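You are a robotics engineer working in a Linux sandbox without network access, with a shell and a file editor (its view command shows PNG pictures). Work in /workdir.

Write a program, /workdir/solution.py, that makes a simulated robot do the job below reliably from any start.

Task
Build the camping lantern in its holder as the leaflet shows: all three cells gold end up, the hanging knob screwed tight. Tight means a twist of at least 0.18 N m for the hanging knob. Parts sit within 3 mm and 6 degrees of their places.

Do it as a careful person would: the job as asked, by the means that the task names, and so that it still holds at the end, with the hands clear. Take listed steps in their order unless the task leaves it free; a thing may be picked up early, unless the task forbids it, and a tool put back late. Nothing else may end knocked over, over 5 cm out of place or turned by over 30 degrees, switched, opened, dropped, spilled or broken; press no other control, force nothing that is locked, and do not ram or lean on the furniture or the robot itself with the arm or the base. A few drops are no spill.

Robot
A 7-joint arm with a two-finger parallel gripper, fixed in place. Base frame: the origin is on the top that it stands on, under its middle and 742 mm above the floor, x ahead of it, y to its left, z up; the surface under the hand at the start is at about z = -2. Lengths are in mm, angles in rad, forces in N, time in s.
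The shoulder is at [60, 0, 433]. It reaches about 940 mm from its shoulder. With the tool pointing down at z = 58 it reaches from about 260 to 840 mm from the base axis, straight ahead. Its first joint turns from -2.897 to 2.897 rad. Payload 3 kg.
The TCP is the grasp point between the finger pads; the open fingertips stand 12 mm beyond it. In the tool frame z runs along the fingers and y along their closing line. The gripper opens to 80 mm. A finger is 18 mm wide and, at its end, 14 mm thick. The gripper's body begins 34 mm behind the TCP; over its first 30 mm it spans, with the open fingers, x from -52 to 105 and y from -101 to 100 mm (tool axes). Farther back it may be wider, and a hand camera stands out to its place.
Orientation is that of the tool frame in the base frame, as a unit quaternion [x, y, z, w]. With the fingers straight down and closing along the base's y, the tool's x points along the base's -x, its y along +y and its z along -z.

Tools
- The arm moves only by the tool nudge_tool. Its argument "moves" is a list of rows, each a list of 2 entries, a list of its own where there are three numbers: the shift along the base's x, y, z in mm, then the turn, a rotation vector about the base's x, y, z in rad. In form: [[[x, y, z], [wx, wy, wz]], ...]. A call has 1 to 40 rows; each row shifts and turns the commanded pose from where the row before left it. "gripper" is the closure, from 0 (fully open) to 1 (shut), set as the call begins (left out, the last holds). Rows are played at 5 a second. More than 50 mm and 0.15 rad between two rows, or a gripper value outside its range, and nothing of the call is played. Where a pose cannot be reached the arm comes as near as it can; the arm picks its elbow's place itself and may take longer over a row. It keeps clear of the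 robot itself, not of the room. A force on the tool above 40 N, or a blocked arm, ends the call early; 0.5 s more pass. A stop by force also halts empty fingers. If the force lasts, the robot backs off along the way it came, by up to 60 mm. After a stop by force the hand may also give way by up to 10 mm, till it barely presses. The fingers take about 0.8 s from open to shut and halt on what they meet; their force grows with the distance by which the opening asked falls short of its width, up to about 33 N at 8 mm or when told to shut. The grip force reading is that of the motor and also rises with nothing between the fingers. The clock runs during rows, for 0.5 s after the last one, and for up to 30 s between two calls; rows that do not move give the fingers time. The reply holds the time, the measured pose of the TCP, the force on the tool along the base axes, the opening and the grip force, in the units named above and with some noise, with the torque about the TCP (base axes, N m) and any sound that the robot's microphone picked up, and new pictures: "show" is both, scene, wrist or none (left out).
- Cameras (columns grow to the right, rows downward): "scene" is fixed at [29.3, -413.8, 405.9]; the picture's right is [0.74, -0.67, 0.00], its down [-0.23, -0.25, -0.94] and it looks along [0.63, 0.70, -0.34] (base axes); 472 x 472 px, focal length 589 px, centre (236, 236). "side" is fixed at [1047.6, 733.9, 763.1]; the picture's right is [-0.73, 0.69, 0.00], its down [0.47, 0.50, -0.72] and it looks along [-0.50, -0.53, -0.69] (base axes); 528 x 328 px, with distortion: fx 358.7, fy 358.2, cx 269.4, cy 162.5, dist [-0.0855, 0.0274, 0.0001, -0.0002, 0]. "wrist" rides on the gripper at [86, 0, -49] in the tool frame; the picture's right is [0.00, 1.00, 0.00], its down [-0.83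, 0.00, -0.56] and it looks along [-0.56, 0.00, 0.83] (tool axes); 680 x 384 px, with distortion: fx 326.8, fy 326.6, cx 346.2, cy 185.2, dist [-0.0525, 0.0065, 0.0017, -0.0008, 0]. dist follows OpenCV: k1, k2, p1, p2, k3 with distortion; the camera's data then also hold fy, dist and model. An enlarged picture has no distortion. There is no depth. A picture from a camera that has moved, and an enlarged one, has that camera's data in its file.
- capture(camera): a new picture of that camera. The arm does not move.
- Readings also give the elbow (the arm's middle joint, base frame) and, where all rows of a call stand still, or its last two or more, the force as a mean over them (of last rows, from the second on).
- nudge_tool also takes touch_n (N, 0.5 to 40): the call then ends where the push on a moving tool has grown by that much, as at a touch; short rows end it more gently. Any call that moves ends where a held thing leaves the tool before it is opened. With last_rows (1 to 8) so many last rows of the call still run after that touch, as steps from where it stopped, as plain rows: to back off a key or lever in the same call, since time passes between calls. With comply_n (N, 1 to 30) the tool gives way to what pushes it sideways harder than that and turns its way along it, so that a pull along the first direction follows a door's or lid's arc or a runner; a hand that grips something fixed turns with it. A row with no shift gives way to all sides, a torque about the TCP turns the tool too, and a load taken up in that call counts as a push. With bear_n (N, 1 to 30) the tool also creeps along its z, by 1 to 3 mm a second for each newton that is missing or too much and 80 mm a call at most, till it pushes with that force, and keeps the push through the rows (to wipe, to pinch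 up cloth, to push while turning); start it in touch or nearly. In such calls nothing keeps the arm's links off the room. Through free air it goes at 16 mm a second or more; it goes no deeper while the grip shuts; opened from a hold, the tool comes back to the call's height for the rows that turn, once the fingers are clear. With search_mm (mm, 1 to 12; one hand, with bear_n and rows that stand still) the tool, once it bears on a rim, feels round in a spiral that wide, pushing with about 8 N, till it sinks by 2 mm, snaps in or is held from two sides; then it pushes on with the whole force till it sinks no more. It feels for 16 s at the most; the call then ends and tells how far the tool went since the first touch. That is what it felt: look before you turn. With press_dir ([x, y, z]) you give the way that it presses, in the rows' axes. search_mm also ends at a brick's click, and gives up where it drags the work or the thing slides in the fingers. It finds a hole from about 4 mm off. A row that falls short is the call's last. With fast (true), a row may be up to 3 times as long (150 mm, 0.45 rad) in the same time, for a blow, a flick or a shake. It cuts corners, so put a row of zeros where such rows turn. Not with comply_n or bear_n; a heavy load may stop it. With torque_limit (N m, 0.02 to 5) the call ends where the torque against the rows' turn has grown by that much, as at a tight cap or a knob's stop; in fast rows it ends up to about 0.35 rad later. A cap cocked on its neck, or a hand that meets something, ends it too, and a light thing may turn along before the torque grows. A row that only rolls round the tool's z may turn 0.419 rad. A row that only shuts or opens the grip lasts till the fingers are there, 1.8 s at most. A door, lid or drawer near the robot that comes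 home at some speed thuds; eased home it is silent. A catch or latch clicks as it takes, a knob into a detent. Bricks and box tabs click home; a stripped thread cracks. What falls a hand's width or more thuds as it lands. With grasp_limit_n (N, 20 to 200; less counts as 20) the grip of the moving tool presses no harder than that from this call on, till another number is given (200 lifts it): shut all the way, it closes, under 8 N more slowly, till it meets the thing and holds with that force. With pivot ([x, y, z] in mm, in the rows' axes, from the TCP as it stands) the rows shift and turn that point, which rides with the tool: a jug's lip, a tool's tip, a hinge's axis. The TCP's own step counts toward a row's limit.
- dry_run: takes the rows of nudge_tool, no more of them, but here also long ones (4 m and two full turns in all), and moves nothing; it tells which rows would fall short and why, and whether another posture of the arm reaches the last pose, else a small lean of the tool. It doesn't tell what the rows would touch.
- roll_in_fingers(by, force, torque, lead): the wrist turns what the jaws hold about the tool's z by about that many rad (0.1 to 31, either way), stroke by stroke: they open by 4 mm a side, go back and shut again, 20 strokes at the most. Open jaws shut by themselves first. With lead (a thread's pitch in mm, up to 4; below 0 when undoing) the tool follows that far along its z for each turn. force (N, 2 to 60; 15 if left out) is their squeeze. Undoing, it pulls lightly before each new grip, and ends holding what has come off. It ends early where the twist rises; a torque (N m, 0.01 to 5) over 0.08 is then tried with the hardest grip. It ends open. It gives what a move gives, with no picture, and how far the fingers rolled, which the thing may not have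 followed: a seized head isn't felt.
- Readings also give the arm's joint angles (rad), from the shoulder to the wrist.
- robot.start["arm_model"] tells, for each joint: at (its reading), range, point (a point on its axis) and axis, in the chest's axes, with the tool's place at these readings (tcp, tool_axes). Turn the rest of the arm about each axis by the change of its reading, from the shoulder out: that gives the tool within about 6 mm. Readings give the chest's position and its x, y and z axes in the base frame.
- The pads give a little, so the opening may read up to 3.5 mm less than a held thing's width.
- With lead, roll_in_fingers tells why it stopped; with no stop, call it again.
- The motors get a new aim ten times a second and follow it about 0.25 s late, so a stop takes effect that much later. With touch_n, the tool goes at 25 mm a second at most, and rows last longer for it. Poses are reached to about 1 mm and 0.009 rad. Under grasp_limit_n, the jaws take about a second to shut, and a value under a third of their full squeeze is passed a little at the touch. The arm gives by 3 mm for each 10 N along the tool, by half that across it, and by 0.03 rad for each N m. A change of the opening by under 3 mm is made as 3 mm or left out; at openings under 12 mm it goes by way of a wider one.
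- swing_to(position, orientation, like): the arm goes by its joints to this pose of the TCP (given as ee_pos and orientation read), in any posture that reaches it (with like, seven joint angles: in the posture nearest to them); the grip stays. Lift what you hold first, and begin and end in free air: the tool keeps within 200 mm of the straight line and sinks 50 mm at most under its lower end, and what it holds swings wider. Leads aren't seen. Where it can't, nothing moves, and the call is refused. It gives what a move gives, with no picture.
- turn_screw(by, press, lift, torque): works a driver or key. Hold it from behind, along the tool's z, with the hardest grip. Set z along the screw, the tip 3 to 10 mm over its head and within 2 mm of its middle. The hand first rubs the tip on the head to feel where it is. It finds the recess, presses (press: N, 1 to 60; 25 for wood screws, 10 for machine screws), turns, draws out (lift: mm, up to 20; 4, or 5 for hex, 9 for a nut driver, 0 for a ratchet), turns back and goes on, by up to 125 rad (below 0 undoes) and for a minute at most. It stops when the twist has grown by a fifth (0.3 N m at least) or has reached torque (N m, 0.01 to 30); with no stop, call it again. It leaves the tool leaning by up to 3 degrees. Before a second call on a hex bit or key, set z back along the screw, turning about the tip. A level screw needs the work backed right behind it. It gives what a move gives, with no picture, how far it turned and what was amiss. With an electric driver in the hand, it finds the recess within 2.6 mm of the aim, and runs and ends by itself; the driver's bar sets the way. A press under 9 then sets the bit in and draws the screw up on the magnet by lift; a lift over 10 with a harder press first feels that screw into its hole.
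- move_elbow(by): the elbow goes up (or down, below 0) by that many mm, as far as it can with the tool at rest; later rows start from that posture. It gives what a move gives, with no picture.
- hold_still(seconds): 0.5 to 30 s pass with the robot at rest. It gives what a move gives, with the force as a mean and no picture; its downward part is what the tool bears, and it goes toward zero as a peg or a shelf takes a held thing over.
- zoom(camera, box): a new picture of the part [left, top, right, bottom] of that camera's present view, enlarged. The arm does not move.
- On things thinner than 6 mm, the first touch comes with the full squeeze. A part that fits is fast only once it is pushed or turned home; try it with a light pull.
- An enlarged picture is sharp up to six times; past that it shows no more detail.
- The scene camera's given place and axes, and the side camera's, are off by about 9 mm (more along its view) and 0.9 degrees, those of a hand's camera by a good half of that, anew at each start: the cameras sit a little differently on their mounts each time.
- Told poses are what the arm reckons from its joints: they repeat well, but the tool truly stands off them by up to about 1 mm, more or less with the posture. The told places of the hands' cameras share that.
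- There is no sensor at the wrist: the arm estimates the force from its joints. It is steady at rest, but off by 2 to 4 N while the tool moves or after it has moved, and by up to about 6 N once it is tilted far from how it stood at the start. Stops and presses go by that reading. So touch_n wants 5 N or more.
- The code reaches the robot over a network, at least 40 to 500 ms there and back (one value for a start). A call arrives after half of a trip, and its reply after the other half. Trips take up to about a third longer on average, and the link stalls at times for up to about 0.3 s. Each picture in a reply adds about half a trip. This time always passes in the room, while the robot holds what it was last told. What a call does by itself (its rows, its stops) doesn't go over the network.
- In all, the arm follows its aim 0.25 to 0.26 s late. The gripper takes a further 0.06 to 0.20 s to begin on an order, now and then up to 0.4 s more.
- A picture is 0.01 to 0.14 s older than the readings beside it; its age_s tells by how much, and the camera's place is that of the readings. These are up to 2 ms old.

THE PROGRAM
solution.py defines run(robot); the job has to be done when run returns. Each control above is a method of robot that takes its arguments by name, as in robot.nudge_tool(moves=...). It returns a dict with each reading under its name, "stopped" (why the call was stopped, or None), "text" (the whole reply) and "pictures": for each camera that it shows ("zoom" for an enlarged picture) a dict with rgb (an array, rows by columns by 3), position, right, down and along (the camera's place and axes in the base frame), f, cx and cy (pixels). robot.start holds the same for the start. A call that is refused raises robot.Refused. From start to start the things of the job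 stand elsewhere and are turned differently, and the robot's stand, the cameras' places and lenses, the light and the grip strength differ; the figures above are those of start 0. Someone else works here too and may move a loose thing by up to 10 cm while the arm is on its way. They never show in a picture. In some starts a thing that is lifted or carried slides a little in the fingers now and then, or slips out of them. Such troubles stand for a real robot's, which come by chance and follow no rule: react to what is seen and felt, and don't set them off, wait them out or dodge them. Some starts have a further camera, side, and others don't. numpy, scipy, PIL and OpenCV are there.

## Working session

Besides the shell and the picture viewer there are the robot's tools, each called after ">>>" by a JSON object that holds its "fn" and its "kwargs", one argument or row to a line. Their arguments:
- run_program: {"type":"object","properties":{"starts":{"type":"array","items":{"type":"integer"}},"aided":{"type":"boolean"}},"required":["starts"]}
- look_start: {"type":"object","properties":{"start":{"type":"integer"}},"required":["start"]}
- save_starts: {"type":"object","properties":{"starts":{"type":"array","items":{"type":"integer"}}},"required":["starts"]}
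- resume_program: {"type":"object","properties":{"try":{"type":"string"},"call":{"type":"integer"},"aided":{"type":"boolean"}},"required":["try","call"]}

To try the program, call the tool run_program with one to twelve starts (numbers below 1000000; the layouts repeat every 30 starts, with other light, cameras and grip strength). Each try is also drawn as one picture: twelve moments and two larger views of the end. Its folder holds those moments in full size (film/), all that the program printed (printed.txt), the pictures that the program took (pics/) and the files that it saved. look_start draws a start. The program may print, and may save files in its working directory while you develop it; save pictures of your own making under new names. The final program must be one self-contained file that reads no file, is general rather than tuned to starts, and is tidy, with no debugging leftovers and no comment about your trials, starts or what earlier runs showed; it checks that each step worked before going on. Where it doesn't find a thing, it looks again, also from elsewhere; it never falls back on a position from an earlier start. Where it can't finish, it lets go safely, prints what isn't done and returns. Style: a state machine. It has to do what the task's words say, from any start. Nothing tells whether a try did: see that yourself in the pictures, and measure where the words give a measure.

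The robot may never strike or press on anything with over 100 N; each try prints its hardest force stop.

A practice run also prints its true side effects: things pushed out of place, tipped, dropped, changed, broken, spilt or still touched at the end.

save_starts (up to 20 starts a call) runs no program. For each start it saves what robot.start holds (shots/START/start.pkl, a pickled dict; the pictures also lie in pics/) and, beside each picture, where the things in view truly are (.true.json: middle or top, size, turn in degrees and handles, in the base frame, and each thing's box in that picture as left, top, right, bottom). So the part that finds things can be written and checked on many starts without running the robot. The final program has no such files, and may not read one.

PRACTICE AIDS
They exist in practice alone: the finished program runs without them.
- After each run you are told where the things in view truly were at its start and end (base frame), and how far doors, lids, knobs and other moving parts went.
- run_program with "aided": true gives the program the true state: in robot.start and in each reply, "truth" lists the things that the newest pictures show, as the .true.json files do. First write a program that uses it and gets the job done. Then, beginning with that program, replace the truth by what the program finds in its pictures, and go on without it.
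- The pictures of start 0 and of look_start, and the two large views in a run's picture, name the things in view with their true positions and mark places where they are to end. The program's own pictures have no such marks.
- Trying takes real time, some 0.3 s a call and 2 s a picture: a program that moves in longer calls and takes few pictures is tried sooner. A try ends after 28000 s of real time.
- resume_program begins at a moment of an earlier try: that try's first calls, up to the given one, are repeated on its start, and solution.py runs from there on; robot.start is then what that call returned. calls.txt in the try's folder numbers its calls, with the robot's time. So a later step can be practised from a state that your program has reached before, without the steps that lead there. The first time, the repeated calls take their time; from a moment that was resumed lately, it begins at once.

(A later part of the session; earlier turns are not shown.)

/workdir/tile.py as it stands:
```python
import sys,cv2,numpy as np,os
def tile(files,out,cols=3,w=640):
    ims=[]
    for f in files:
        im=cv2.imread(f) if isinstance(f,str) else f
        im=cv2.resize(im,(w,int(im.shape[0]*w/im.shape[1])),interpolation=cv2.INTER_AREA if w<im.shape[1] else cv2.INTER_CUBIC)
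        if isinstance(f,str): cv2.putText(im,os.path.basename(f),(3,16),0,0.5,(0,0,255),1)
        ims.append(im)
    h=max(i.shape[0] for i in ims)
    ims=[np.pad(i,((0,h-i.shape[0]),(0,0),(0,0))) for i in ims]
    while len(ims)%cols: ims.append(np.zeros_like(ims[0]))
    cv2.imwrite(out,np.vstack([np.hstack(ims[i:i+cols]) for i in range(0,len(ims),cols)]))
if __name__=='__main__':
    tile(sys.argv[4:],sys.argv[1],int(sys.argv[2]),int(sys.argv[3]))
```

```bash
cd /workdir; for s in 29 3 25 2 28; do echo "== $s"; grep -E "DROPPED|PERCHED|TROUBLE|GONE|FOUND|VERIFY|PRINT|force|^GRIP|SETDOWN" runs/040_start$s/log.txt | awk 'f||/DROPPED/{f=1;print}' | cut -c1-200; done
```

```text
== 29
DROPPED 203 [[51.0, 160.0, 13.0], [33.0, -97.0, 13.0], [-155.0, -18.0, 13.0]]
VERIFY cell None
PRINT verify: the cell is not in its place
TROUBLE the cell is not in its place
PERCHED []
PERCHED []
PERCHED []
FOUND cell [-24.31 520.19   5.51] 1.57
GRIP cell [197.53 722.91   5.51] [-2.74  0.18] 9.05 [ 1.31  1.01  0.03  1.3   0.15  0.95 -2.3 ]
SETDOWN cell [352.61 489.95  17.07] 0.79
SETDOWN cell [354.08 489.37  20.82] 0.68
GONE cell [343.35 465.6    5.51]
PERCHED []
PERCHED []
PERCHED []
FOUND cell [360.25 460.66   5.51] 1.57
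GRIP cell [358.76 461.11   5.51] [ 1.32 -0.72] 0.56 [ 1.09  1.04 -0.02  1.25 -0.15  1.56 -0.19]
   #308 nudge 3 {'bear_n': 8, 'search_mm': 3, 'press_dir': [0, 0, -1]} t478 [142.2 518.4  61.7] F [0.  0.8 2.8] g 25.1  the tool went since the first touch: [-1.3, -0.6, 0.1] | stops so far: 1, the ha
VERIFY cell -0.98
GRIP cell [-24.08 520.79   5.51] [ 0.02 -0.5 ] 11.13 [1.48 0.57 0.09 2.18 0.88 0.6  0.75]
SETDOWN cell [353.3  505.61  15.97] 0.61
GRIP cell [338.03 467.7    5.51] [ 1.3  -0.72] 0.4 [ 1.11  1.02 -0.01  1.27 -0.12  1.56 -0.16]
PRINT carry: a swing ended early (the held thing left the tool; the commanded pose is now the measured one)
TROUBLE a swing ended early (the held thing left the tool; the commanded pose is now the measured one)
PERCHED []
PERCHED []
PERCHED []
PERCHED []
PERCHED []
PERCHED []
PRINT Not done: cell, cell, lamp deck, diffuser tube, globe, hood, hanging knob
== 3
DROPPED 141 [[-16.0, -8.0, 70.0], [33.0, -173.0, 13.0], [-46.0, -114.0, 25.0]]
VERIFY cell None
PRINT verify: the cell is not in its place
TROUBLE the cell is not in its place
PERCHED [(array([-15.78,  -8.03,  68.09]), 0.6531990884136482)]
GRIP cell [ 64.24 523.57  48.67] [ 2.72 -0.76] 5.05 [ 1.72  0.76  0.01  1.58 -0.38  1.54 -0.99]
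PRINT grip: the cell is no longer where it was
TROUBLE the cell is no longer where it was
PERCHED [(array([-15.93,  -7.86,  68.33]), 0.6524476558449667)]
GRIP cell [ 64.25 523.44  48.91] [ 2.99 -0.5 ] 5.05 [ 1.69  0.7   0.    1.67 -0.28  1.42 -1.29]
PRINT grip: the cell is no longer where it was
TROUBLE the cell is no longer where it was
PERCHED [(array([-15.89,  -8.01,  68.22]), 0.6541151099293694)]
GRIP cell [ 64.45 523.81  48.74] [ 2.72 -0.61] 5.05 [ 1.68  0.71  0.    1.65 -0.28  1.44 -1.03]
PRINT grip: the cell is no longer where it was
TROUBLE the cell is no longer where it was
PERCHED [(array([-15.79,  -8.01,  68.17]), 0.6534287006956825)]
GRIP cell [ 64.38 523.48  48.58] [ 2.72 -0.76] 5.07 [ 1.73  0.76 -0.01  1.59 -0.37  1.54 -1.  ]
PRINT grip: the cell is no longer where it was
TROUBLE the cell is no longer where it was
PERCHED [(array([-15.83,  -8.14,  68.07]), 0.6540707060363302)]
GRIP cell [ 64.27 523.49  48.42] [ 2.72 -0.76] 5.08 [ 1.72  0.76  0.01  1.58 -0.38  1.55 -0.99]
PRINT grip: the cell is no longer where it was
TROUBLE the cell is no longer where it was
PERCHED [(array([-15.8 ,  -7.97,  68.2 ]), 0.6535325551583674)]
GRIP cell [ 64.36 523.58  48.55] [ 2.72 -0.76] 5.05 [ 1.73  0.76 -0.01  1.58 -0.37  1.54 -1.  ]
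PRINT grip: the cell is no longer where it was
TROUBLE the cell is no longer where it was
PERCHED [(array([-15.99,  -7.84,  68.21]), 0.6529353601246803)]
GRIP cell [ 64.34 523.75  48.49] [ 2.72 -0.76] 5.04 [ 1.72  0.76  0.01  1.58 -0.38  1.54 -0.99]
PRINT grip: the cell is no longer where it was
TROUBLE the cell is no longer where it was
PERCHED [(array([-15.69,  -8.04,  68.25]), 0.653904538192835)]
GRIP cell [ 64.13 523.48  48.53] [ 2.72 -0.76] 5.04 [ 1.72  0.76  0.01  1.58 -0.38  1.54 -0.99]
PRINT grip: the cell is no longer where it was
TROUBLE the cell is no longer where it was
PERCHED [(array([-15.83,  -7.93,  68.05]), 0.6540422639169223)]
GRIP cell [ 64.12 523.59  48.62] [ 2.71 -0.76] 5.07 [ 1.72  0.77  0.01  1.58 -0.38  1.55 -0.99]
PRINT grip: the cell is no longer where it was
TROUBLE the cell is no longer where it was
PERCHED [(array([-15.81,  -7.84,  67.95]), 0.6531667481994932)]
GRIP cell [ 64.24 523.66  48.64] [ 2.72 -0.76] 5.01 [ 1.74  0.76 -0.01  1.58 -0.37  1.54 -1.  ]
PRINT grip: the cell is no longer where it was
TROUBLE the cell is no longer where it was
PRINT Not done: cell, cell, cell, lamp deck, diffuser tube, globe, hood, hanging knob
== 25
DROPPED 99 [[-19.0, 18.0, 71.0], [-131.0, 77.0, 25.0], [-128.0, -29.0, 25.0]]
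VERIFY cell None
PRINT verify: the cell is not in its place
TROUBLE the cell is not in its place
PERCHED [(array([-18.28,  18.34,  69.03]), 0.45091838262043277)]
GRIP cell [432.61 120.31  41.26] [ 1.57 -0.72] 1.11 [ 0.61  0.28 -0.03  2.43 -0.7   1.   -0.43]
SETDOWN cell [619.86  70.63  42.53] 0.38
GRIP cell [615.73  69.21  -6.29] [3.14 0.7 ] 0.31 [ 0.09  0.88  0.01  1.45  0.06  1.5  -3.07]
PRINT grip: the way up ended early (stopped in row 7: the held thing left the tool; the commanded pose is now the measured one)
TROUBLE the way up ended early (stopped in row 7: the held thing left the tool; the commanded pose is now the measured one)
PERCHED []
PERCHED []
PERCHED []
FOUND cell [619.15  76.22   6.71] 1.57
GRIP cell [320.39 190.76  -6.29] [-2.09  0.7 ] 0.5 [ 0.62  0.35  0.1   2.47 -0.28  1.02 -3.23]
VERIFY cell -0.5
GRIP cell [324.17  84.07  -6.29] [1.57 0.7 ] 1.51 [ 0.04  0.13  0.    2.9   1.48  0.7  -2.96]
DROPPED 235 [[170.0, -11.0, 13.0], [-19.0, 10.0, 45.0], [1.0, -20.0, 45.0]]
VERIFY cell -0.75
GRIP cell [616.88  76.32   6.71] [-1.7   0.25] 7.04 [ 0.85  0.77 -0.58  2.01  0.31  0.61  1.82]
SETDOWN cell [617.11  73.9   41.44] 5.46
SETDOWN cell [625.66 109.19  42.01] 5.61
GRIP cell [621.39 112.99  -6.29] [2.62 0.7 ] 0.26 [ 0.04  0.83  0.04  1.56  0.35  1.37 -2.72]
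PRINT grip: the cell is no longer where it was
TROUBLE the cell is no longer where it was
PERCHED []
PERCHED []
PERCHED []
FOUND cell [656.39 160.64  -6.29] 0.0
GRIP cell [655.63 161.05  -6.29] [2.36 0.7 ] 0.26 [ 0.06  0.88  0.06  1.5   0.5   1.29 -2.52]
DROPPED 329 [[18.0, 0.0, 69.0], [-19.0, 10.0, 45.0], [1.0, -21.0, 45.0]]
VERIFY cell None
PRINT verify: the cell is not in its place
TROUBLE the cell is not in its place
PERCHED []
PERCHED [(array([18.21,  0.56, 68.91]), 0.7678875266633282)]
PRINT inspect: the hand cannot get at the cell
TROUBLE the hand cannot get at the cell
PRINT inspect: the hand cannot get at the cell
TROUBLE the hand cannot get at the cell
PRINT inspect: the hand cannot get at the cell
TROUBLE the hand cannot get at the cell
PRINT inspect: the hand cannot get at the cell
TROUBLE the hand cannot get at the cell
PRINT Not done: cell, lamp deck, diffuser tube, globe, hood, hanging knob
== 2
DROPPED 99 [[81.0, 146.0, 26.0], [224.0, 211.0, 26.0], [-2.0, -20.0, 78.0]]
VERIFY cell None
PRINT verify: the cell is not in its place
TROUBLE the cell is not in its place
PERCHED [(array([ -3.64, -20.61,  76.16]), 0.2224280648340151)]
PRINT inspect: the hand cannot get at the cell
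TROUBLE the hand cannot get at the cell
PRINT inspect: the hand cannot get at the cell
TROUBLE the hand cannot get at the cell
PRINT inspect: the hand cannot get at the cell
TROUBLE the hand cannot get at the cell
PRINT inspect: the hand cannot get at the cell
TROUBLE the hand cannot get at the cell
PRINT Not done: cell, cell, cell, lamp deck, diffuser tube, globe, hood, hanging knob
== 28
DROPPED 138 [[253.0, 167.0, -727.0], [153.0, 89.0, 13.0], [86.0, 110.0, 25.0]]
VERIFY cell None
PRINT verify: the cell is not in its place
TROUBLE the cell is not in its place
PERCHED []
PERCHED []
PERCHED []
FOUND cell [659.24 461.25   9.09] 1.57
GRIP cell [566.81 478.77  -3.91] [2.36 0.7 ] 1.59 [ 0.53  0.94  0.09  1.4   0.71  1.08 -2.2 ]
VERIFY cell -0.86
PRINT inspect: the hand cannot get at the cell
TROUBLE the hand cannot get at the cell
PRINT inspect: the hand cannot get at the cell
TROUBLE the hand cannot get at the cell
PRINT inspect: the hand cannot get at the cell
TROUBLE the hand cannot get at the cell
PRINT inspect: the hand cannot get at the cell
TROUBLE the hand cannot get at the cell
PRINT Not done: cell, cell, lamp deck, diffuser tube, globe, hood, hanging knob
```

```bash
cd /workdir; cat lib.py; grep -n -A12 "^GRIP" runs/040_start3/log.txt | grep -A12 "64.24 523.57" | cut -c1-220; tail -32 runs/040_start28/log.txt | cut -c1-200; cat t_fallen.py
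```

```text
import os; os.environ['OMP_NUM_THREADS']='1'; os.environ['OPENBLAS_NUM_THREADS']='1'
import pickle,json,glob,re,sys,time
for f in sorted(glob.glob('/workdir/src/*.py')): exec(compile(open(f).read(),f,'exec'))
from tile import tile
np.set_printoptions(suppress=True,precision=2,linewidth=200,legacy='1.25')
def unpack(p,mount=None):
    v=View(p,mount); v.clear=p['clear'].copy(); return v
NAMES={'large cell':CELL,'lamp deck':DECK,'diffuser tube':DIFFUSER,'lantern globe':GLOBE,'lantern hood':HOOD,'hanging knob':KNOB}
def draw(im,v,shape,pose,c=(0,0,255)):
    P=shape.outline((pose.inverse()@v.pose).p)[0]; uv=v.project(pose(P))
    for u in uv[v.shows(uv)]: cv2.circle(im,tuple(np.round(u*16).astype(int).tolist()),10,c,-1,cv2.LINE_AA,4)
    return im
def bgr(v): return v.rgb[:,:,::-1].astype(np.uint8).copy()

def things(s):
    th={}
    for f in glob.glob(f'/workdir/shots/{s%30}/pics/*.true.json'):
        for t in json.load(open(f))['things']: th[(t['name'],tuple(t['centre']))]=t
    return list(th.values())

class FA: pass
def fake_bench(s,base=None,parts=True):
    S=pickle.load(open(f'/workdir/shots/{s%30}/start.pkl','rb')); a=FA(); a.kinematics=Kinematics(S); a.joints=np.array(S['joint angles']); a.failed=[]; a.gap=50; B=Bench(a); T=things(s)
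    b=[t for t in T if t['name']=='lantern base']
    if base is not None: B.base=base
    elif b: b=b[0]; B.base=Pose([*b['centre'][:2],b['foot_top_z'][1]-175],turn(UP*np.radians(b['yaw'])))
    else:
        return None
    z=B.table
    for t in T:
        if parts and t['name'] in NAMES: B.loose.append(Part(NAMES[t['name']],Pose([*t['centre'][:2],z])))
        if 'leaflet' in t['name']: B.leaflet=Pose([*t['centre'][:2],z],turn(UP*np.radians(t['yaw'])))
    return B
def run_views(run,wide=True):
    D=pickle.load(open(f'/workdir/runs/{run}/data.pkl','rb')); mount=Pose(*D['mount']); out=[]
    for f in sorted(glob.glob(f'/workdir/runs/{run}/pics/*_zoom.json')):
        j=json.load(open(f)); im=cv2.imread(f[:-4]+'png')[:,:,::-1]
        if wide and j['f']/im.shape[1]>0.6: continue
        j['rgb']=im; v=View(j,mount); v.name=os.path.basename(f)[:3]; out.append(v)
    return D,out
215:GRIP cell [ 64.24 523.57  48.67] [ 2.72 -0.76] 5.05 [ 1.72  0.76  0.01  1.58 -0.38  1.54 -0.99]
216-   #156 nudge 2 {'gripper': 0.40625} t232 [ 88.8 566.6 359.2] F [ 0.4 -5.7 -0.8] g 48.0  
217-  route [241, 283, 263, 315, 376] 14.84
218-   #157 swing 0  t234 [ 67.7 552.4 265.9] F [ 2.4 -5.1 -0.5] g 48.0 dq0.04 
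219-   #158 swing 0  t236 [ 48.  549.  192.6] F [ 1.8 -4.5  0.2] g 48.0 dq0.04 
220-   #159 nudge 13 {'touch_n': 8} t239 [ 47.9 548.6 137.1] F [ 1.9 -3.9  1.5] g 48.0  
221-   #160 hold_ 0 {'seconds': 0.5} t240 [ 47.9 548.5 136.8] F [ 1.8 -3.9  1.4] g 48.0  
222-  see 161 cell [ 65.33 525.38  47.42] d(fwd,left,up) [-0.25 -2.09 -1.25] tilt [ 27.11 -18.24] m0.92 s0.21
223-PRINT grip: the cell is no longer where it was
224-TROUBLE the cell is no longer where it was
225-STATE recover
226-   #162 nudge 3  t241 [ 48.1 548.2 193.3] F [ 3.  -3.9 -1.3] g 48.0  
227-STATE survey
STATE choose
CHOOSE cell [(9.1, 1), (9.1, 1)] 2.68 0
STATE inspect
   #253 nudge 2 {'gripper': 0.0} t454 [664.7 427.1 300.3] F [-1.1  0.6 -0.5] g 79.7  
  route [110] 158.58
   #254 swing 0  t456 [664.7 427.1 300.3] F [-1.   0.5 -0.6] g 79.7 dq0.02 
   #255 hold_ 0 {'seconds': 0.5} t457 [664.7 427.1 300.3] F [-1.   0.6 -0.6] g 79.7  
PRINT inspect: the hand cannot get at the cell
TROUBLE the hand cannot get at the cell
STATE recover
STATE survey
STATE choose
CHOOSE cell [(9.1, 1), (9.1, 1)] 2.68 0
STATE inspect
   #257 nudge 2 {'gripper': 0.0} t468 [664.7 427.1 300.3] F [-1.2  0.6 -0.6] g 79.7  
  route [110] 158.5
   #258 swing 0  t469 [664.7 427.1 300.3] F [-1.1  0.6 -0.5] g 79.7 dq0.02 
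   #259 hold_ 0 {'seconds': 0.5} t470 [664.7 427.1 300.3] F [-1.2  0.5 -0.6] g 79.7  
PRINT inspect: the hand cannot get at the cell
TROUBLE the hand cannot get at the cell
STATE recover
STATE survey
STATE choose
CHOOSE cell [(9.1, 1), (9.1, 1)] 2.68 0
STATE inspect
   #261 nudge 2 {'gripper': 0.0} t481 [664.7 427.1 300.3] F [-1.1  0.6 -0.5] g 79.7  
  route [110] 158.5
   #262 swing 0  t482 [664.7 427.1 300.3] F [-1.1  0.7 -0.6] g 79.7 dq0.02 
   #263 hold_ 0 {'seconds': 0.5} t484 [664.7 427.1 300.3] F [-1.2  0.8 -0.5] g 79.7  
PRINT inspect: the hand cannot get at the cell
TROUBLE the hand cannot get at the cell
PRINT Not done: cell, cell, lamp deck, diffuser tube, globe, hood, hanging knob
from lib import *
def events(run):
    D=pickle.load(open(f'/workdir/runs/{run}/data.pkl','rb')); mount=Pose(*D['mount']); base=Pose(*D['base'])
    L=open(f'/workdir/runs/{run}/log.txt').read().split('\n'); out=[]
    for i,l in enumerate(L):
        if l.startswith('DROPPED'):
            kind=[k for k in ORDER if k.name==l[8:]][0]; T=[]; n=None
            for m in L[i+1:]:
                if m.startswith('STATE'): break
                if m.startswith('   #') and not T: n=int(m.split()[0][1:])
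                if 'TRUE' in m: T.append(eval(m[8:]))
            T=[t for t in T if NAMES.get(t['name']) is kind]
            vs=[]
            for k in (n+1,n+2):
                f=f'/workdir/runs/{run}/pics/{k:03d}_zoom.json'
                if os.path.exists(f):
                    j=json.load(open(f)); j['rgb']=cv2.imread(f[:-4]+'png')[:,:,::-1]; vs.append(View(j,mount))
            if T and len(vs)==2: out.append((run,kind,T[0],vs,base))
    return out
def all_events(pat='022'):
    return [e for r in sorted(glob.glob(f'/workdir/runs/{pat}_*')) if 'mode only' in open(r+'/printed.txt').read() for e in events(os.path.basename(r))]
def crop(v,c,im=None,r=70):
    im=bgr(v) if im is None else im; u=v.project(c); s=r*v.f/np.linalg.norm(v.pose.p-c)
    M=np.array([[150/s,0,150-u[0]*150/s],[0,150/s,150-u[1]*150/s]]); return cv2.warpAffine(im,M,(300,300),flags=cv2.INTER_CUBIC)
if __name__=='__main__':
  ims=[]
  for run,kind,t,vs,base in all_events(*sys.argv[1:]):
    c=np.array(t['centre']); z=base.p[2]; o=f'{run[9:]:3s}{kind.name[-6:]:7s} z{c[2]-z:5.1f}'; best=None
    for sp in (spot_standing,spot_lying):
        P=[Part(kind,p) for p in sp(vs[0],kind,z)]
        near=[k for k,p in enumerate(P) if level_distance(p.middle,c)<35]
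        if not near: o+=' | -'; continue
        p=P[near[0]]; o+=' | #%d d%.0f t%.1f'%(near[0],level_distance(p.middle,c),p.tilt)
        for v in vs:
            if not v.shows(v.project(c)): continue
            pose,fit=best_fit(v,kind,[p.pose],[5,5,1,0,0,.14*p.fallen]); p.settle(pose.shifted((p.pose.p-pose.p)*UP)); o+=' m%.2f'%fit.match
        o+=' e%.1f'%np.linalg.norm(p.middle-c)
        if best is None or fit.match>best[0]: best=(fit.match,p)
    ok=best and best[0]>.7 and np.linalg.norm(best[1].middle-c)<2.5
    if not ok or abs(c[2]-z-kind.height/2)>2: print(len(ims) if not ok else 'ok',o)
    v=vs[1] if vs[1].shows(vs[1].project(c)) else vs[0]
    if not ok: ims.append(crop(v,c,draw(bgr(v),v,kind,best[1].pose) if best else None,kind.radius+35))
  tile(ims,'/tmp/o.jpg',5,300)
```

```bash
cd /workdir; awk '/DROPPED/{f=1} f' runs/040_start28/log.txt | grep -vE "^   #|route" | head -50 | cut -c1-200; cat src/d_vision.py
```

```text
DROPPED 138 [[253.0, 167.0, -727.0], [153.0, 89.0, 13.0], [86.0, 110.0, 25.0]]
STATE verify
  see 139 cell [464.24 382.86  14.27] d(fwd,left,up) [-0.38  0.18 -1.82] tilt [0. 0.] m0.00 s1.00
  see 142 cell [464.23 382.86  14.17] d(fwd,left,up) [-0.39  0.18 -1.93] tilt [0. 0.] m0.00 s1.00
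VERIFY cell None
PRINT verify: the cell is not in its place
TROUBLE the cell is not in its place
STATE recover
STATE survey
PERCHED []
PERCHED []
PERCHED []
  see 211 cell [659.24 461.25   9.09] d(fwd,left,up) [-13.54 -15.73   0.  ] tilt [ 42.89 -37.99] m0.81 s1.00
FOUND cell [659.24 461.25   9.09] 1.57
STATE choose
CHOOSE cell [(1.6, 0), (9.9, 1), (9.9, 1)] 3.13 0
STATE inspect
STATE grip
GRIP cell [566.81 478.77  -3.91] [2.36 0.7 ] 1.59 [ 0.53  0.94  0.09  1.4   0.71  1.08 -2.2 ]
  see 222 cell [565.52 479.86  -3.91] d(fwd,left,up) [1.68 0.14 0.  ] tilt [0. 0.] m0.92 s1.00
  hold steady 0.90
  hold slid 0.90
  see 228 cell [566.42 478.46 105.04] d(fwd,left,up) [-0.09  0.28 -0.18] tilt [0.04 0.05] m0.90 s0.76
STATE carry
FIT cell 3.15 0 [ 2.03  0.91 -0.97  2.35  0.05  0.19  1.55]
  hold steady 1.00
  see 236 cell [427.39 394.05 106.75] d(fwd,left,up) [ 0.29 -0.09 -2.76] tilt [0.17 0.05] m1.00 s0.79
STATE insert
  hold steady 0.87
  hold slid 0.86
  see 239 cell [463.45 382.11  63.87] d(fwd,left,up) [-0.03 -0.01 -0.01] tilt [0.16 0.05] m0.87 s0.79
  DOWN cell [-0.18  0.14  0.44]
STATE release
STATE verify
  see 245 cell [463.82 382.87  15.24] d(fwd,left,up) [-0.82 -0.06 -0.86] tilt [0. 0.] m0.98 s1.00
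VERIFY cell -0.86
STATE choose
CHOOSE cell [(9.2, 1), (9.2, 1)] 2.8 0
STATE inspect
PRINT inspect: the hand cannot get at the cell
TROUBLE the hand cannot get at the cell
STATE recover
STATE survey
STATE choose
CHOOSE cell [(9.1, 1), (9.1, 1)] 2.68 0
STATE inspect
PRINT inspect: the hand cannot get at the cell
TROUBLE the hand cannot get at the cell
STATE recover
STATE survey
# ---------------------------------------------------------------- vision

class View:
    """A picture with its camera; `mount` is how the camera truly sits against its told place."""

    def __init__(self, picture, mount=None):
        self.rgb = np.asarray(picture["rgb"], np.float32)
        self.f = picture["f"]
        self.centre = np.array([picture["cx"], picture["cy"]]) - 0.5
        u, _, vt = np.linalg.svd(np.column_stack([picture["right"], picture["down"], picture["along"]]))
        self.told = Pose(picture["position"], u @ vt)
        self.pose = self.told if mount is None else self.told @ mount
        self.clear = np.zeros(self.rgb.shape[:2], np.uint8)
        self.clear[3:-3, 3:-3] = 1

    def pixels(self, local):
        """Where points that are given in the camera's frame show."""
        return self.f * local[..., :2] / np.maximum(local[..., 2:], 1.0) + self.centre

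    def project(self, points):
        return self.pixels(self.pose.inverse()(points))

    def behind(self, hulls):
        """The view with all that lies behind these convex bodies marked as unseen."""
        view = copy(self)
        view.clear = self.clear.copy()
        for hull in hulls:
            local = self.pose.inverse()(hull)
            if local[:, 2].max() > 1:
                outline = cv2.convexHull(np.clip(self.pixels(local), -2e4, 2e4).astype(np.int32))
                cv2.fillConvexPoly(view.clear, outline, 0)
        return view

    def shows(self, pixels):
        column, row = np.moveaxis(np.round(pixels).astype(int), -1, 0)
        rows, columns = self.clear.shape
        return self.clear[np.clip(row, 0, rows - 1), np.clip(column, 0, columns - 1)] > 0

    def colours(self, pixels, blur=0.8):
        """The colours at a table of pixel positions."""
        image = cv2.GaussianBlur(self.rgb, (0, 0), blur)
        where = np.clip(pixels, -1, 1e4).astype(np.float32)
        return cv2.remap(image, where, None, cv2.INTER_LINEAR, borderMode=cv2.BORDER_REPLICATE)


class Trace:
    """A shape's outline in a view, with the strength of the picture's edges across it."""

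    def __init__(self, view, shape, local, reach):
        """`local` is the shape's pose in the camera's frame; `reach` (mm) is how far to look."""
        points, along, out, keys = shape.outline(local.inverse().p)
        pixels = view.pixels(local(points))
        seen = view.shows(pixels)
        self.view, self.expected = view, len(points)
        self.points, self.pixels = points[seen], pixels[seen]
        self.scale = view.f / max(np.linalg.norm(local(points.mean(axis=0))), 1.0)
        tangent = unit(view.pixels(local(self.points + 0.1 * along[seen])) - self.pixels)
        outward = view.pixels(local(self.points + 0.1 * out[seen])) - self.pixels
        self.normal = tangent[:, ::-1] * [1, -1]
        self.normal *= np.where((self.normal * outward).sum(axis=1) < 0, -1, 1)[:, None]
        self.step = max(0.5, reach * self.scale / 60, self.scale / 12)
        half = int(max(reach * self.scale, 3) / self.step)
        self.offsets = np.arange(-half, half + 1) * self.step
        self.strength = np.zeros((len(self.points), len(self.offsets)))
        if len(self.points):
            across = np.arange(-half - 3, half + 4)[:, None] * self.step
            line = self.pixels[:, None] + self.normal[:, None] * across
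            lines = np.vstack([line + tangent[:, None] * k * self.step for k in (-3, 0, 3)])
            colour = view.colours(lines, max(0.9, self.step)).reshape(3, len(line), -1, 3).mean(axis=0)
            level = (colour * keys[seen][:, None]).sum(axis=2)
            self.strength = np.maximum(level[:, :-6] - level[:, 6:], 0) * view.shows(line[:, 3:-3])

    def shift(self, local):
        """How far (pixels) each point moves outward when the shape takes that pose."""
        return ((self.view.pixels(local(self.points)) - self.pixels) * self.normal).sum(axis=1)

    def slopes(self, place, x, spread):
        """How far each point moves outward when one of x grows by its spread."""
        shifts = [self.shift(place(x + step, self.view)) for step in np.diag(spread / 1000)]
        return 1000 * (shifts - self.shift(place(x, self.view))).T

    def peaks(self):
        """The offset (pixels) and the strength of the best edge near each point."""
        s = self.strength
        top = (s[:, 1:-1] >= s[:, :-2]) & (s[:, 1:-1] > s[:, 2:])
        near = np.exp(-(self.offsets[1:-1] / self.offsets[-1]) ** 2)
        i, k = np.arange(len(s)), (top * s[:, 1:-1] * near).argmax(axis=1) + 1
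        before, at, after = s[i, k - 1], s[i, k], s[i, k + 1]
        between = np.clip(0.5 * (after - before) / np.maximum(2 * at - before - after, 1e-6), -1, 1)
        return self.offsets[k] + between * self.step, at * top[i, k - 1]


@dataclass
class Fit:
    x: np.ndarray
    match: float        # the share of the visible outline that lies on an edge
    seen: float         # the share of the outline that is in the picture


def align(view, shape, place, x, spread, reach):
    """Searches x +- spread for where the outline lies best; place(x, view) gives its local pose."""
    trace = Trace(view, shape, place(x, view), reach)
    if len(trace.points) < 10:
        return x
    slopes = trace.slopes(place, x, spread) / trace.step
    evidence = trace.strength ** 2 / (trace.strength ** 2 + 0.25)
    rows, middle = np.arange(len(slopes)), len(trace.offsets) // 2
    random = np.random.default_rng(0)
    tries = random.uniform(-1, 1, (3000, len(x)))
    for size in (0.08, 0.04, 0.02, 0.01, 0.005):
        table = ndimage.gaussian_filter1d(evidence, max(0.5, 0.5 * size * middle), axis=1)
        table[:, [0, -1]] = 0
        column = np.clip(np.rint(tries @ slopes.T).astype(int) + middle, 0, 2 * middle)
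        score = table[rows, column].mean(axis=1) - 0.02 * (tries ** 2).mean(axis=1)
        best = tries[np.argsort(-score)[:30]]
        first, second, third = best[random.integers(0, 30, (3, 900))]
        tries = np.vstack([best, first + 0.5 * (second - third) + random.normal(0, size, first.shape)])
    return x + best[0] * spread


def refine(views, shape, place, x, spread):
    """Moves the outline onto the nearest edges in all the views, by robust least squares."""
    for reach in (1.5, 1.0, 0.7):
        traces = [Trace(view, shape, place(x, view), reach) for view in views]
        noise = np.concatenate([np.full(len(t.points), max(0.6, 0.2 * reach * t.scale)) for t in traces])
        slopes = np.vstack([t.slopes(place, x, spread) for t in traces]) / noise[:, None]
        offset, strength = np.hstack([t.peaks() for t in traces])
        change = np.zeros(len(x))
        for _ in range(6):
            miss = offset / noise - slopes @ change
            weighted = slopes.T * np.clip(2 * strength - 0.3, 0, 1) / (1 + miss ** 2)
            change = np.linalg.solve(weighted @ slopes + 4 * np.eye(len(x)),
                                     weighted @ (offset / noise) - 4 * x / spread)
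        x = x + change * spread
    good = (np.abs(offset / noise - slopes @ change) < 3) & (strength > 0.3)
    return Fit(x, good.sum() / max(len(good), 10), len(good) / max(sum(t.expected for t in traces), 1))


def fit_pose(view, shape, pose, spread, frame=None):
    """The pose near the given one at which the shape shows, and how well it does.

    It may be off by `spread`: three shifts and three turns in that frame (else level, at its middle).
    """
    middle = pose(shape.height / 2 * UP)
    frame = frame or Pose(middle)
    spread = np.array(spread, float)
    rims = frame.inverse()(pose([edge.z * UP for edge in shape.edges if isinstance(edge, Rim)]))
    swing = np.linalg.norm(np.cross(spread[3:], rims), axis=1).max()
    reach = np.linalg.norm([*(1.2 * spread[:3]), 1.5 * swing, 1.5])
    free, spread = np.eye(6)[spread > 0], spread[spread > 0]

    def moved(x):
        return frame @ small_pose(x @ free) @ frame.inverse() @ pose

    def place(x, seen_by):
        return seen_by.pose.inverse() @ moved(x)

    x = np.zeros(len(spread))
    for share in (1, 0.3):
        x = align(view, shape, place, x, share * spread, share * reach)
    fit = refine([view], shape, place, x, spread)
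    return moved(fit.x), fit


def best_fit(view, shape, poses, spread, frame=None):
    """The best of the fits from those poses, with the shape turned in any way about its axis."""
    spins = np.arange(0, 2 * np.pi / shape.folds, 0.21) if shape.folds else [0]
    spread = [*spread[:5], max(spread[5], 0.13 * (shape.folds > 0))]
    return max((fit_pose(view, shape, pose.spun(spin), spread, frame) for pose in poses for spin in spins),
               key=lambda fitted: fitted[1].match)


def table_grid(centre, half, pitch, z):
    steps = np.arange(-half, half + pitch, pitch)
    x, y = np.meshgrid(centre[0] + steps, centre[1] + steps)
    return np.dstack([x, y, np.full_like(x, z)])


def spot_base(view):
    """Roughly where a green drum stands on a wooden board, or None."""
    pitch = 5.0
    grid = table_grid([0, 0], 900, pitch, 0.0)
    distance = np.linalg.norm(table_grid([0, 0], 75, pitch, 0.0), axis=2)
    score = level_distance(grid, [0, 0, 0]) < 900
    for height, hues, area in ((BASE_HEIGHT - 8, (115, 175), distance < BASE_RADIUS),
                               (14, (20, 55), (distance > 52) & (distance < 72))):
        pixels = view.project(grid + height * UP)
        hue, saturation, _ = cv2.split(cv2.cvtColor(view.colours(pixels), cv2.COLOR_RGB2HSV))
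        mask = (hue > hues[0]) & (hue < hues[1]) & (saturation > 0.25) & view.shows(pixels)
        score = score * cv2.filter2D(mask.astype(np.float32), -1, area / area.sum())
    best = np.unravel_index(score.argmax(), score.shape)
    return grid[best] if score[best] > 0.25 else None


def calibrate(views, bases):
    """The camera's mount and the base's pose that explain the base's pose in each of the views."""
    spread = np.array([5, 5, 5, 0.01, 0.01, 0.01, 10, 10, 10, 0.1])

    def base(x):
        return Pose(bases[-1].p + x[6:9], turn(x[9] * UP) @ bases[-1].R)

    def place(x, view):
        return (view.told @ small_pose(x)).inverse() @ base(x)

    traces = [Trace(view, BASE, view.pose.inverse() @ seen, 1.0) for view, seen in zip(views, bases)]
    x = np.zeros(len(spread))
    for _ in range(3):
        slopes = np.vstack([t.slopes(place, x, spread) for t in traces])
        miss = np.concatenate([t.shift(place(x, t.view)) for t in traces])
        x = x - spread * np.linalg.solve(slopes.T @ slopes + 30 * np.eye(len(x)),
                                         slopes.T @ miss + 30 * x / spread)
    fit = refine(views, BASE, place, x, spread)
    return small_pose(fit.x), base(fit.x), fit


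def square_with_holder(view, base):
    """Of the base's three poses that look alike, the one that is square with the wooden board."""
    ways = heading(np.linspace(0, 2 * np.pi, 100))
    border = (HOLDER[0][0] - 4) * ways / np.abs(ways).max(axis=1, keepdims=True) + HOLDER[0][2] * UP
    return max((base.spun(angle) for angle in AZIMUTHS[::8]),
               key=lambda pose: (view.colours(view.project(pose(border))[None]) @ GOLD).sum())
```

```bash
cd /workdir; ls runs/040_start2/*.jpg runs/040_start25/d*.jpg | tail -8; python3 tile.py /tmp/o.jpg 3 420 runs/040_start3/m161.jpg runs/040_start3/d0.jpg runs/040_start2/d0.jpg runs/040_start25/d2.jpg runs/040_start25/d0.jpg runs/040_start28/pics/256_zoom.png
```

```text
runs/040_start2/m083.jpg
runs/040_start2/m088.jpg
runs/040_start2/m100.jpg
runs/040_start2/m103.jpg
runs/040_start2/m109.jpg
runs/040_start25/d0.jpg
runs/040_start25/d1.jpg
runs/040_start25/d2.jpg[ WARN:0@0.027] global loadsave.cpp:275 findDecoder imread_('runs/040_start28/pics/256_zoom.png'): can't open/read file: check file path/integrity
Traceback (most recent call last):
  File "/workdir/tile.py", line 14, in <module>
    tile(sys.argv[4:],sys.argv[1],int(sys.argv[2]),int(sys.argv[3]))
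    ~~~~^^^^^^^^^^^^^^^^^^^^^^^^^^^^^^^^^^^^^^^^^^^^^^^^^^^^^^^^^^^^
  File "/workdir/tile.py", line 6, in tile
    im=cv2.resize(im,(w,int(im.shape[0]*w/im.shape[1])),interpolation=cv2.INTER_AREA if w<im.shape[1] else cv2.INTER_CUBIC)
                            ^^^^^^^^
AttributeError: 'NoneType' object has no attribute 'shape'
```

View /tmp/o.jpg

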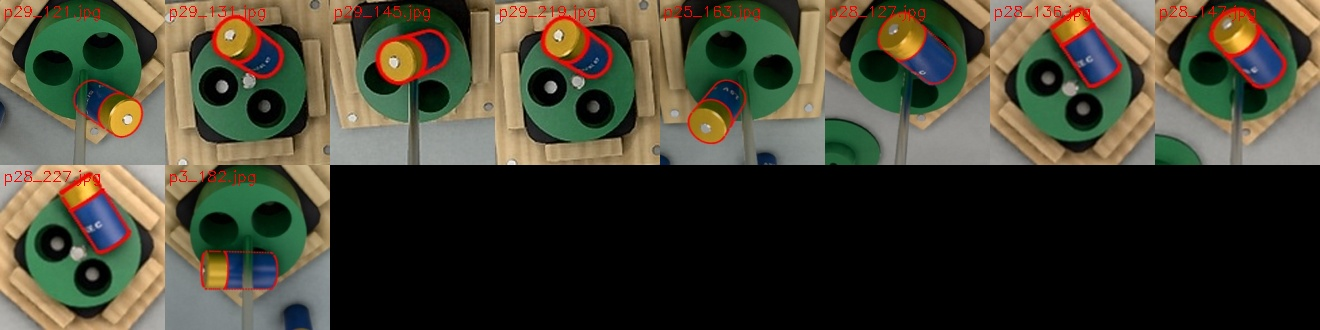

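```bash
cd /workdir; f=$(ls runs/040_start28/pics/*zoom.png | tail -1); python3 tile.py /tmp/o.jpg 3 420 runs/040_start3/m161.jpg runs/040_start3/d0.jpg runs/040_start2/d0.jpg runs/040_start25/d2.jpg runs/040_start25/d0.jpg $f; cat src/c_parts.py
```

```text
# ---------------------------------------------------------------- the parts

# Colour keys: weights of red, green and blue that fall by about 1 across an edge, going outward.
GREEN = np.array([-1, 1, 0]) / 25
NAVY = np.array([-1, -0.6, 0.6]) / 55
GOLD = np.array([1, 0, -1]) / 70
IVORY = np.array([1.15, 0.15, -0.85]) / 16
GLASS = np.array([-1, 0.2, 0.95]) / 7
DARK = -np.ones(3) / 150
SHADE = -np.ones(3) / 60

FULL_GAP = 80.0
PAD_MIDDLE, PAD_HALF = 3.0, 9.0     # a pad's middle beyond the TCP, and half its side
BASE_HEIGHT, BASE_RADIUS = 54.0, 40.0
WELL_RADIUS, WELL_OFFSET = 13.55, 21.0
ROD_HEIGHT, ROD_RADIUS = 175.0, 3.0
HOLDER = [(70, 70, 13), (57, 57, 24)]       # half widths and height of its board and of its fences


@dataclass
class Rim:
    """A circular edge: where a wall's upper `end` (+1) or lower end (-1) is outlined, or a hole (0)."""
    radius: float
    z: float
    key: np.ndarray
    end: int = 0
    count: int = 72
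    centre: tuple = (0.0, 0.0, 0.0)
    lobes: int = 0
    swell: float = 0.0
    chamfer: float = 0.0

    def trace(self, eye):
        angle = np.arange(self.count) * 2 * np.pi / self.count
        out = heading(angle)
        radius = self.radius + self.swell * np.cos(self.lobes * angle)
        slope = -self.swell * self.lobes * np.sin(self.lobes * angle) / self.radius
        points = self.centre + radius[:, None] * out + self.z * UP
        along = unit(np.cross(UP, out) + slope[:, None] * out)
        facing, over = ((eye - points) * out).sum(axis=1), eye[2] - self.z
        inner = (facing + self.end * over) * facing > 0
        points -= self.chamfer * np.where(inner[:, None], out, self.end * UP)
        keep = self.shows(facing, over)
        return points[keep], along[keep], out[keep] + self.end * UP

    def shows(self, facing, over):
        return self.end * facing * over <= 0


class Band(Rim):
    """A line round a wall, where the wall faces the eye."""

    def shows(self, facing, over):
        return facing >= 0


@dataclass
class Wall:
    """The two silhouette lines of a cylinder."""
    radius: float
    low: float
    high: float
    key: np.ndarray
    count: int = 16

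    def trace(self, eye):
        distance = np.hypot(eye[0], eye[1])
        if distance < self.radius + 0.12 * abs(eye[2]):
            return (np.zeros((0, 3)),) * 3
        out = heading(bearing(eye) + np.repeat([1, -1], self.count) * np.arccos(self.radius / distance))
        z = np.tile(np.linspace(self.low, self.high, self.count), 2)
        return self.radius * out + z[:, None] * UP, np.tile(UP, (len(z), 1)), out


@dataclass(eq=False)
class Shape:
    """A thing as upright cylinders (radius, low, high) and the edges that show in a picture."""
    name: str
    solids: list
    edges: list
    folds: int          # how often its outline repeats round its axis; 0 for a round thing

    @property
    def radius(self):
        return max(solid[0] for solid in self.solids)

    @property
    def height(self):
        return max(solid[2] for solid in self.solids)

    def hulls(self, margin):
        """For each of the cylinders, points that enclose it."""
        return [np.vstack([(radius + margin) * heading(AZIMUTHS) + z * UP for z in (low - margin, high + margin)])
                for radius, low, high in self.solids]

    def outline(self, eye):
        """Points, tangents, outward directions and colour keys, as seen from `eye`."""
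        traces = [edge.trace(eye) for edge in self.edges]
        points, along, out = (np.vstack(column) for column in zip(*traces))
        keys = np.repeat([edge.key for edge in self.edges], [len(trace[0]) for trace in traces], axis=0)
        seen = ~hidden(points, eye, self.solids)
        if self is KNOB:    # black before black makes no edge
            seen &= ~hidden(points, 2 * points - eye, self.solids)
        return points[seen], along[seen], out[seen], keys[seen]


@dataclass(eq=False)
class Kind(Shape):
    """A kind of loose part; its origin is the middle of its underside."""
    face: tuple         # a circle on it (radius, height), a colour key and the least level of that
    width: float        # between the pads
    grip: float         # how far down the fingers come, as a height on the part
    lean: float         # of the hand, when it fits the part
    entry: float        # height of the underside over the table when it meets its guide
    seat: float         # the same, when it is home
    falls: tuple = (np.pi / 2,)     # the tilts at which it comes to lie
    leans: tuple = (-0.8, 1.35)     # the least and the most that the hand may lean to fit it
    press: float = 5.0  # how far under its seat the hand aims it
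    short: float = 1.8  # how far over its seat the hand may leave it
    ahead: float = 0.0  # how far its axis lies ahead of the pads' middle

    def held(self, lean):
        """The part's pose in the tool frame, when the hand takes it upright with that lean."""
        R = tool_rotation(0, lean)
        middle = self.grip + PAD_HALF * (np.cos(lean) + abs(np.sin(lean)))
        return Pose([-self.ahead * np.sign(lean), 0, middle] - PAD_MIDDLE * R[:, 2], R).inverse()

    def lying(self, place, azimuth, tilt):
        """Its pose with its middle over the place, tipped toward the azimuth."""
        R = turn(azimuth * UP) @ turn([0, tilt, 0])
        hulls = self.hulls(0)[:2] if self is KNOB else self.hulls(0)    # the knob's ring may lie flat
        lowest = (np.vstack(hulls) @ R[2]).min()
        return Pose(place - self.height / 2 * R[:, 2] * [1, 1, 0] - lowest * UP, R)


def hidden(points, eye, solids, slack=0.9):
    """Which of the points have one of the upright cylinders between them and the eye."""
    ray = eye - points
    rise = np.where(np.abs(ray[:, 2]) < 1e-6, 1e-6, ray[:, 2])
    nearest = -(points * ray)[:, :2].sum(axis=1) / np.maximum((ray[:, :2] ** 2).sum(axis=1), 1e-9)
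    blocked = np.zeros(len(points), bool)
    for radius, low, high in solids:
        ends = np.sort((np.array([[low + slack], [high - slack]]) - points[:, 2]) / rise, axis=0)
        first, last = np.clip(ends, 0, 1)
        closest = points + np.clip(nearest, first, last)[:, None] * ray
        blocked |= (last > first) & (np.hypot(closest[:, 0], closest[:, 1]) < radius - slack)
    return blocked


WELLS = WELL_OFFSET * heading(AZIMUTHS[2::8])

BASE = Shape("lantern base", [(BASE_RADIUS, 0, BASE_HEIGHT), (ROD_RADIUS + 1.5, 0, ROD_HEIGHT)],
             [Rim(BASE_RADIUS, BASE_HEIGHT, GREEN, 1, 120), Band(BASE_RADIUS, BASE_HEIGHT, -SHADE, -1, 60)]
             + [Rim(WELL_RADIUS, BASE_HEIGHT, SHADE, 0, 48, well) for well in WELLS], folds=3)

CELL = Kind("cell", [(13, 0, 48.6)],
            [Rim(13, 0, NAVY, -1, chamfer=1.1), Wall(13, 3, 33, NAVY), Band(13, 35.2, GOLD, -1, 90),
             Wall(12.9, 38, 45, GOLD, 6), Rim(12.87, 48.6, GOLD, 1, 100, chamfer=1.4)],
            folds=0, face=(8, 48, GOLD, 0.6),
            width=25.5, grip=31.5, lean=0.7, entry=BASE_HEIGHT, seat=20, leans=(0.55, 0.9),
            press=0, short=9, ahead=3.5)
CELL_HEAD = replace(CELL, edges=[edge for edge in CELL.edges if edge.key is GOLD])     # what shows over a well
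DECK = Kind("lamp deck", [(40, 0, 21), (34, 0, 26), (10.4, 0, 90.1)],
            [Rim(39.9, 0.3, GREEN, -1, 120), Rim(40, 20.9, GREEN, 1, 120),
             Rim(10.5, 87.6, -SHADE, 1, 40), Rim(3.7, 90.1, DARK, 0, 24)],
            folds=0, face=(22, 22, -GREEN, -0.5),
            width=20.5, grip=77.5, lean=0, entry=ROD_HEIGHT, seat=BASE_HEIGHT, falls=(np.pi / 2, 1.98),
            leans=(-0.8, 0.8))
DIFFUSER = Kind("diffuser tube", [(15, 0, 66.8)],
                [Rim(14.85, 0.5, IVORY, -1), Wall(15, 4, 62, IVORY, 24), Rim(14.9, 66.4, IVORY, 1),
                 Rim(11.15, 65.7, SHADE, 0, 48)],
                folds=0, face=(13, 66.8, -DARK, 1.3),
                width=29.5, grip=56, lean=0, entry=144, seat=76)
GLOBE = Kind("globe", [(29, 0, 70)],
             [Rim(29, 0.3, GLASS, -1, 100), Wall(28.9, 4, 66, GLASS, 24), Rim(28.7, 69.7, GLASS, 1, 100)],
             folds=0, face=(15, 35, -DARK, 1.3),
             width=58, grip=56, lean=0, entry=82, seat=76)
HOOD = Kind("hood", [(42, 0, 3), (27, 0, 6), (17.3, 0, 20.1)],
            [Rim(41.8, 0.1, GREEN, -1, 120), Rim(41.9, 3, GREEN, 1, 120), Rim(3.7, 20.1, SHADE, 0, 32)],
            folds=0, face=(24, 5, GREEN, 0.6),
            width=34.4, grip=9, lean=0, entry=ROD_HEIGHT, seat=146, falls=())
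KNOB = Kind("hanging knob", [(9, 0, 5), (14.7, 5, 16), (9, 16, 34)],
            [Rim(8.9, 0.1, SHADE, -1, 48), Wall(8.9, 1.5, 4, SHADE, 4),
             Rim(15.3, 5.4, SHADE, -1, 100, lobes=10, swell=0.6), Wall(15.75, 7, 13, SHADE, 6),
             Rim(15.35, 14.9, DARK, 1, 100, lobes=10, swell=0.6)],
            folds=10, face=(12, 16, -GREEN, -0.6),
            width=30.5, grip=4, lean=0, entry=ROD_HEIGHT, seat=166, falls=(0.7, np.pi / 2, 2.1),
            leans=(-0.25, 0.25), short=7.5)

ORDER = [CELL, CELL, CELL, DECK, DIFFUSER, GLOBE, HOOD, KNOB]
```

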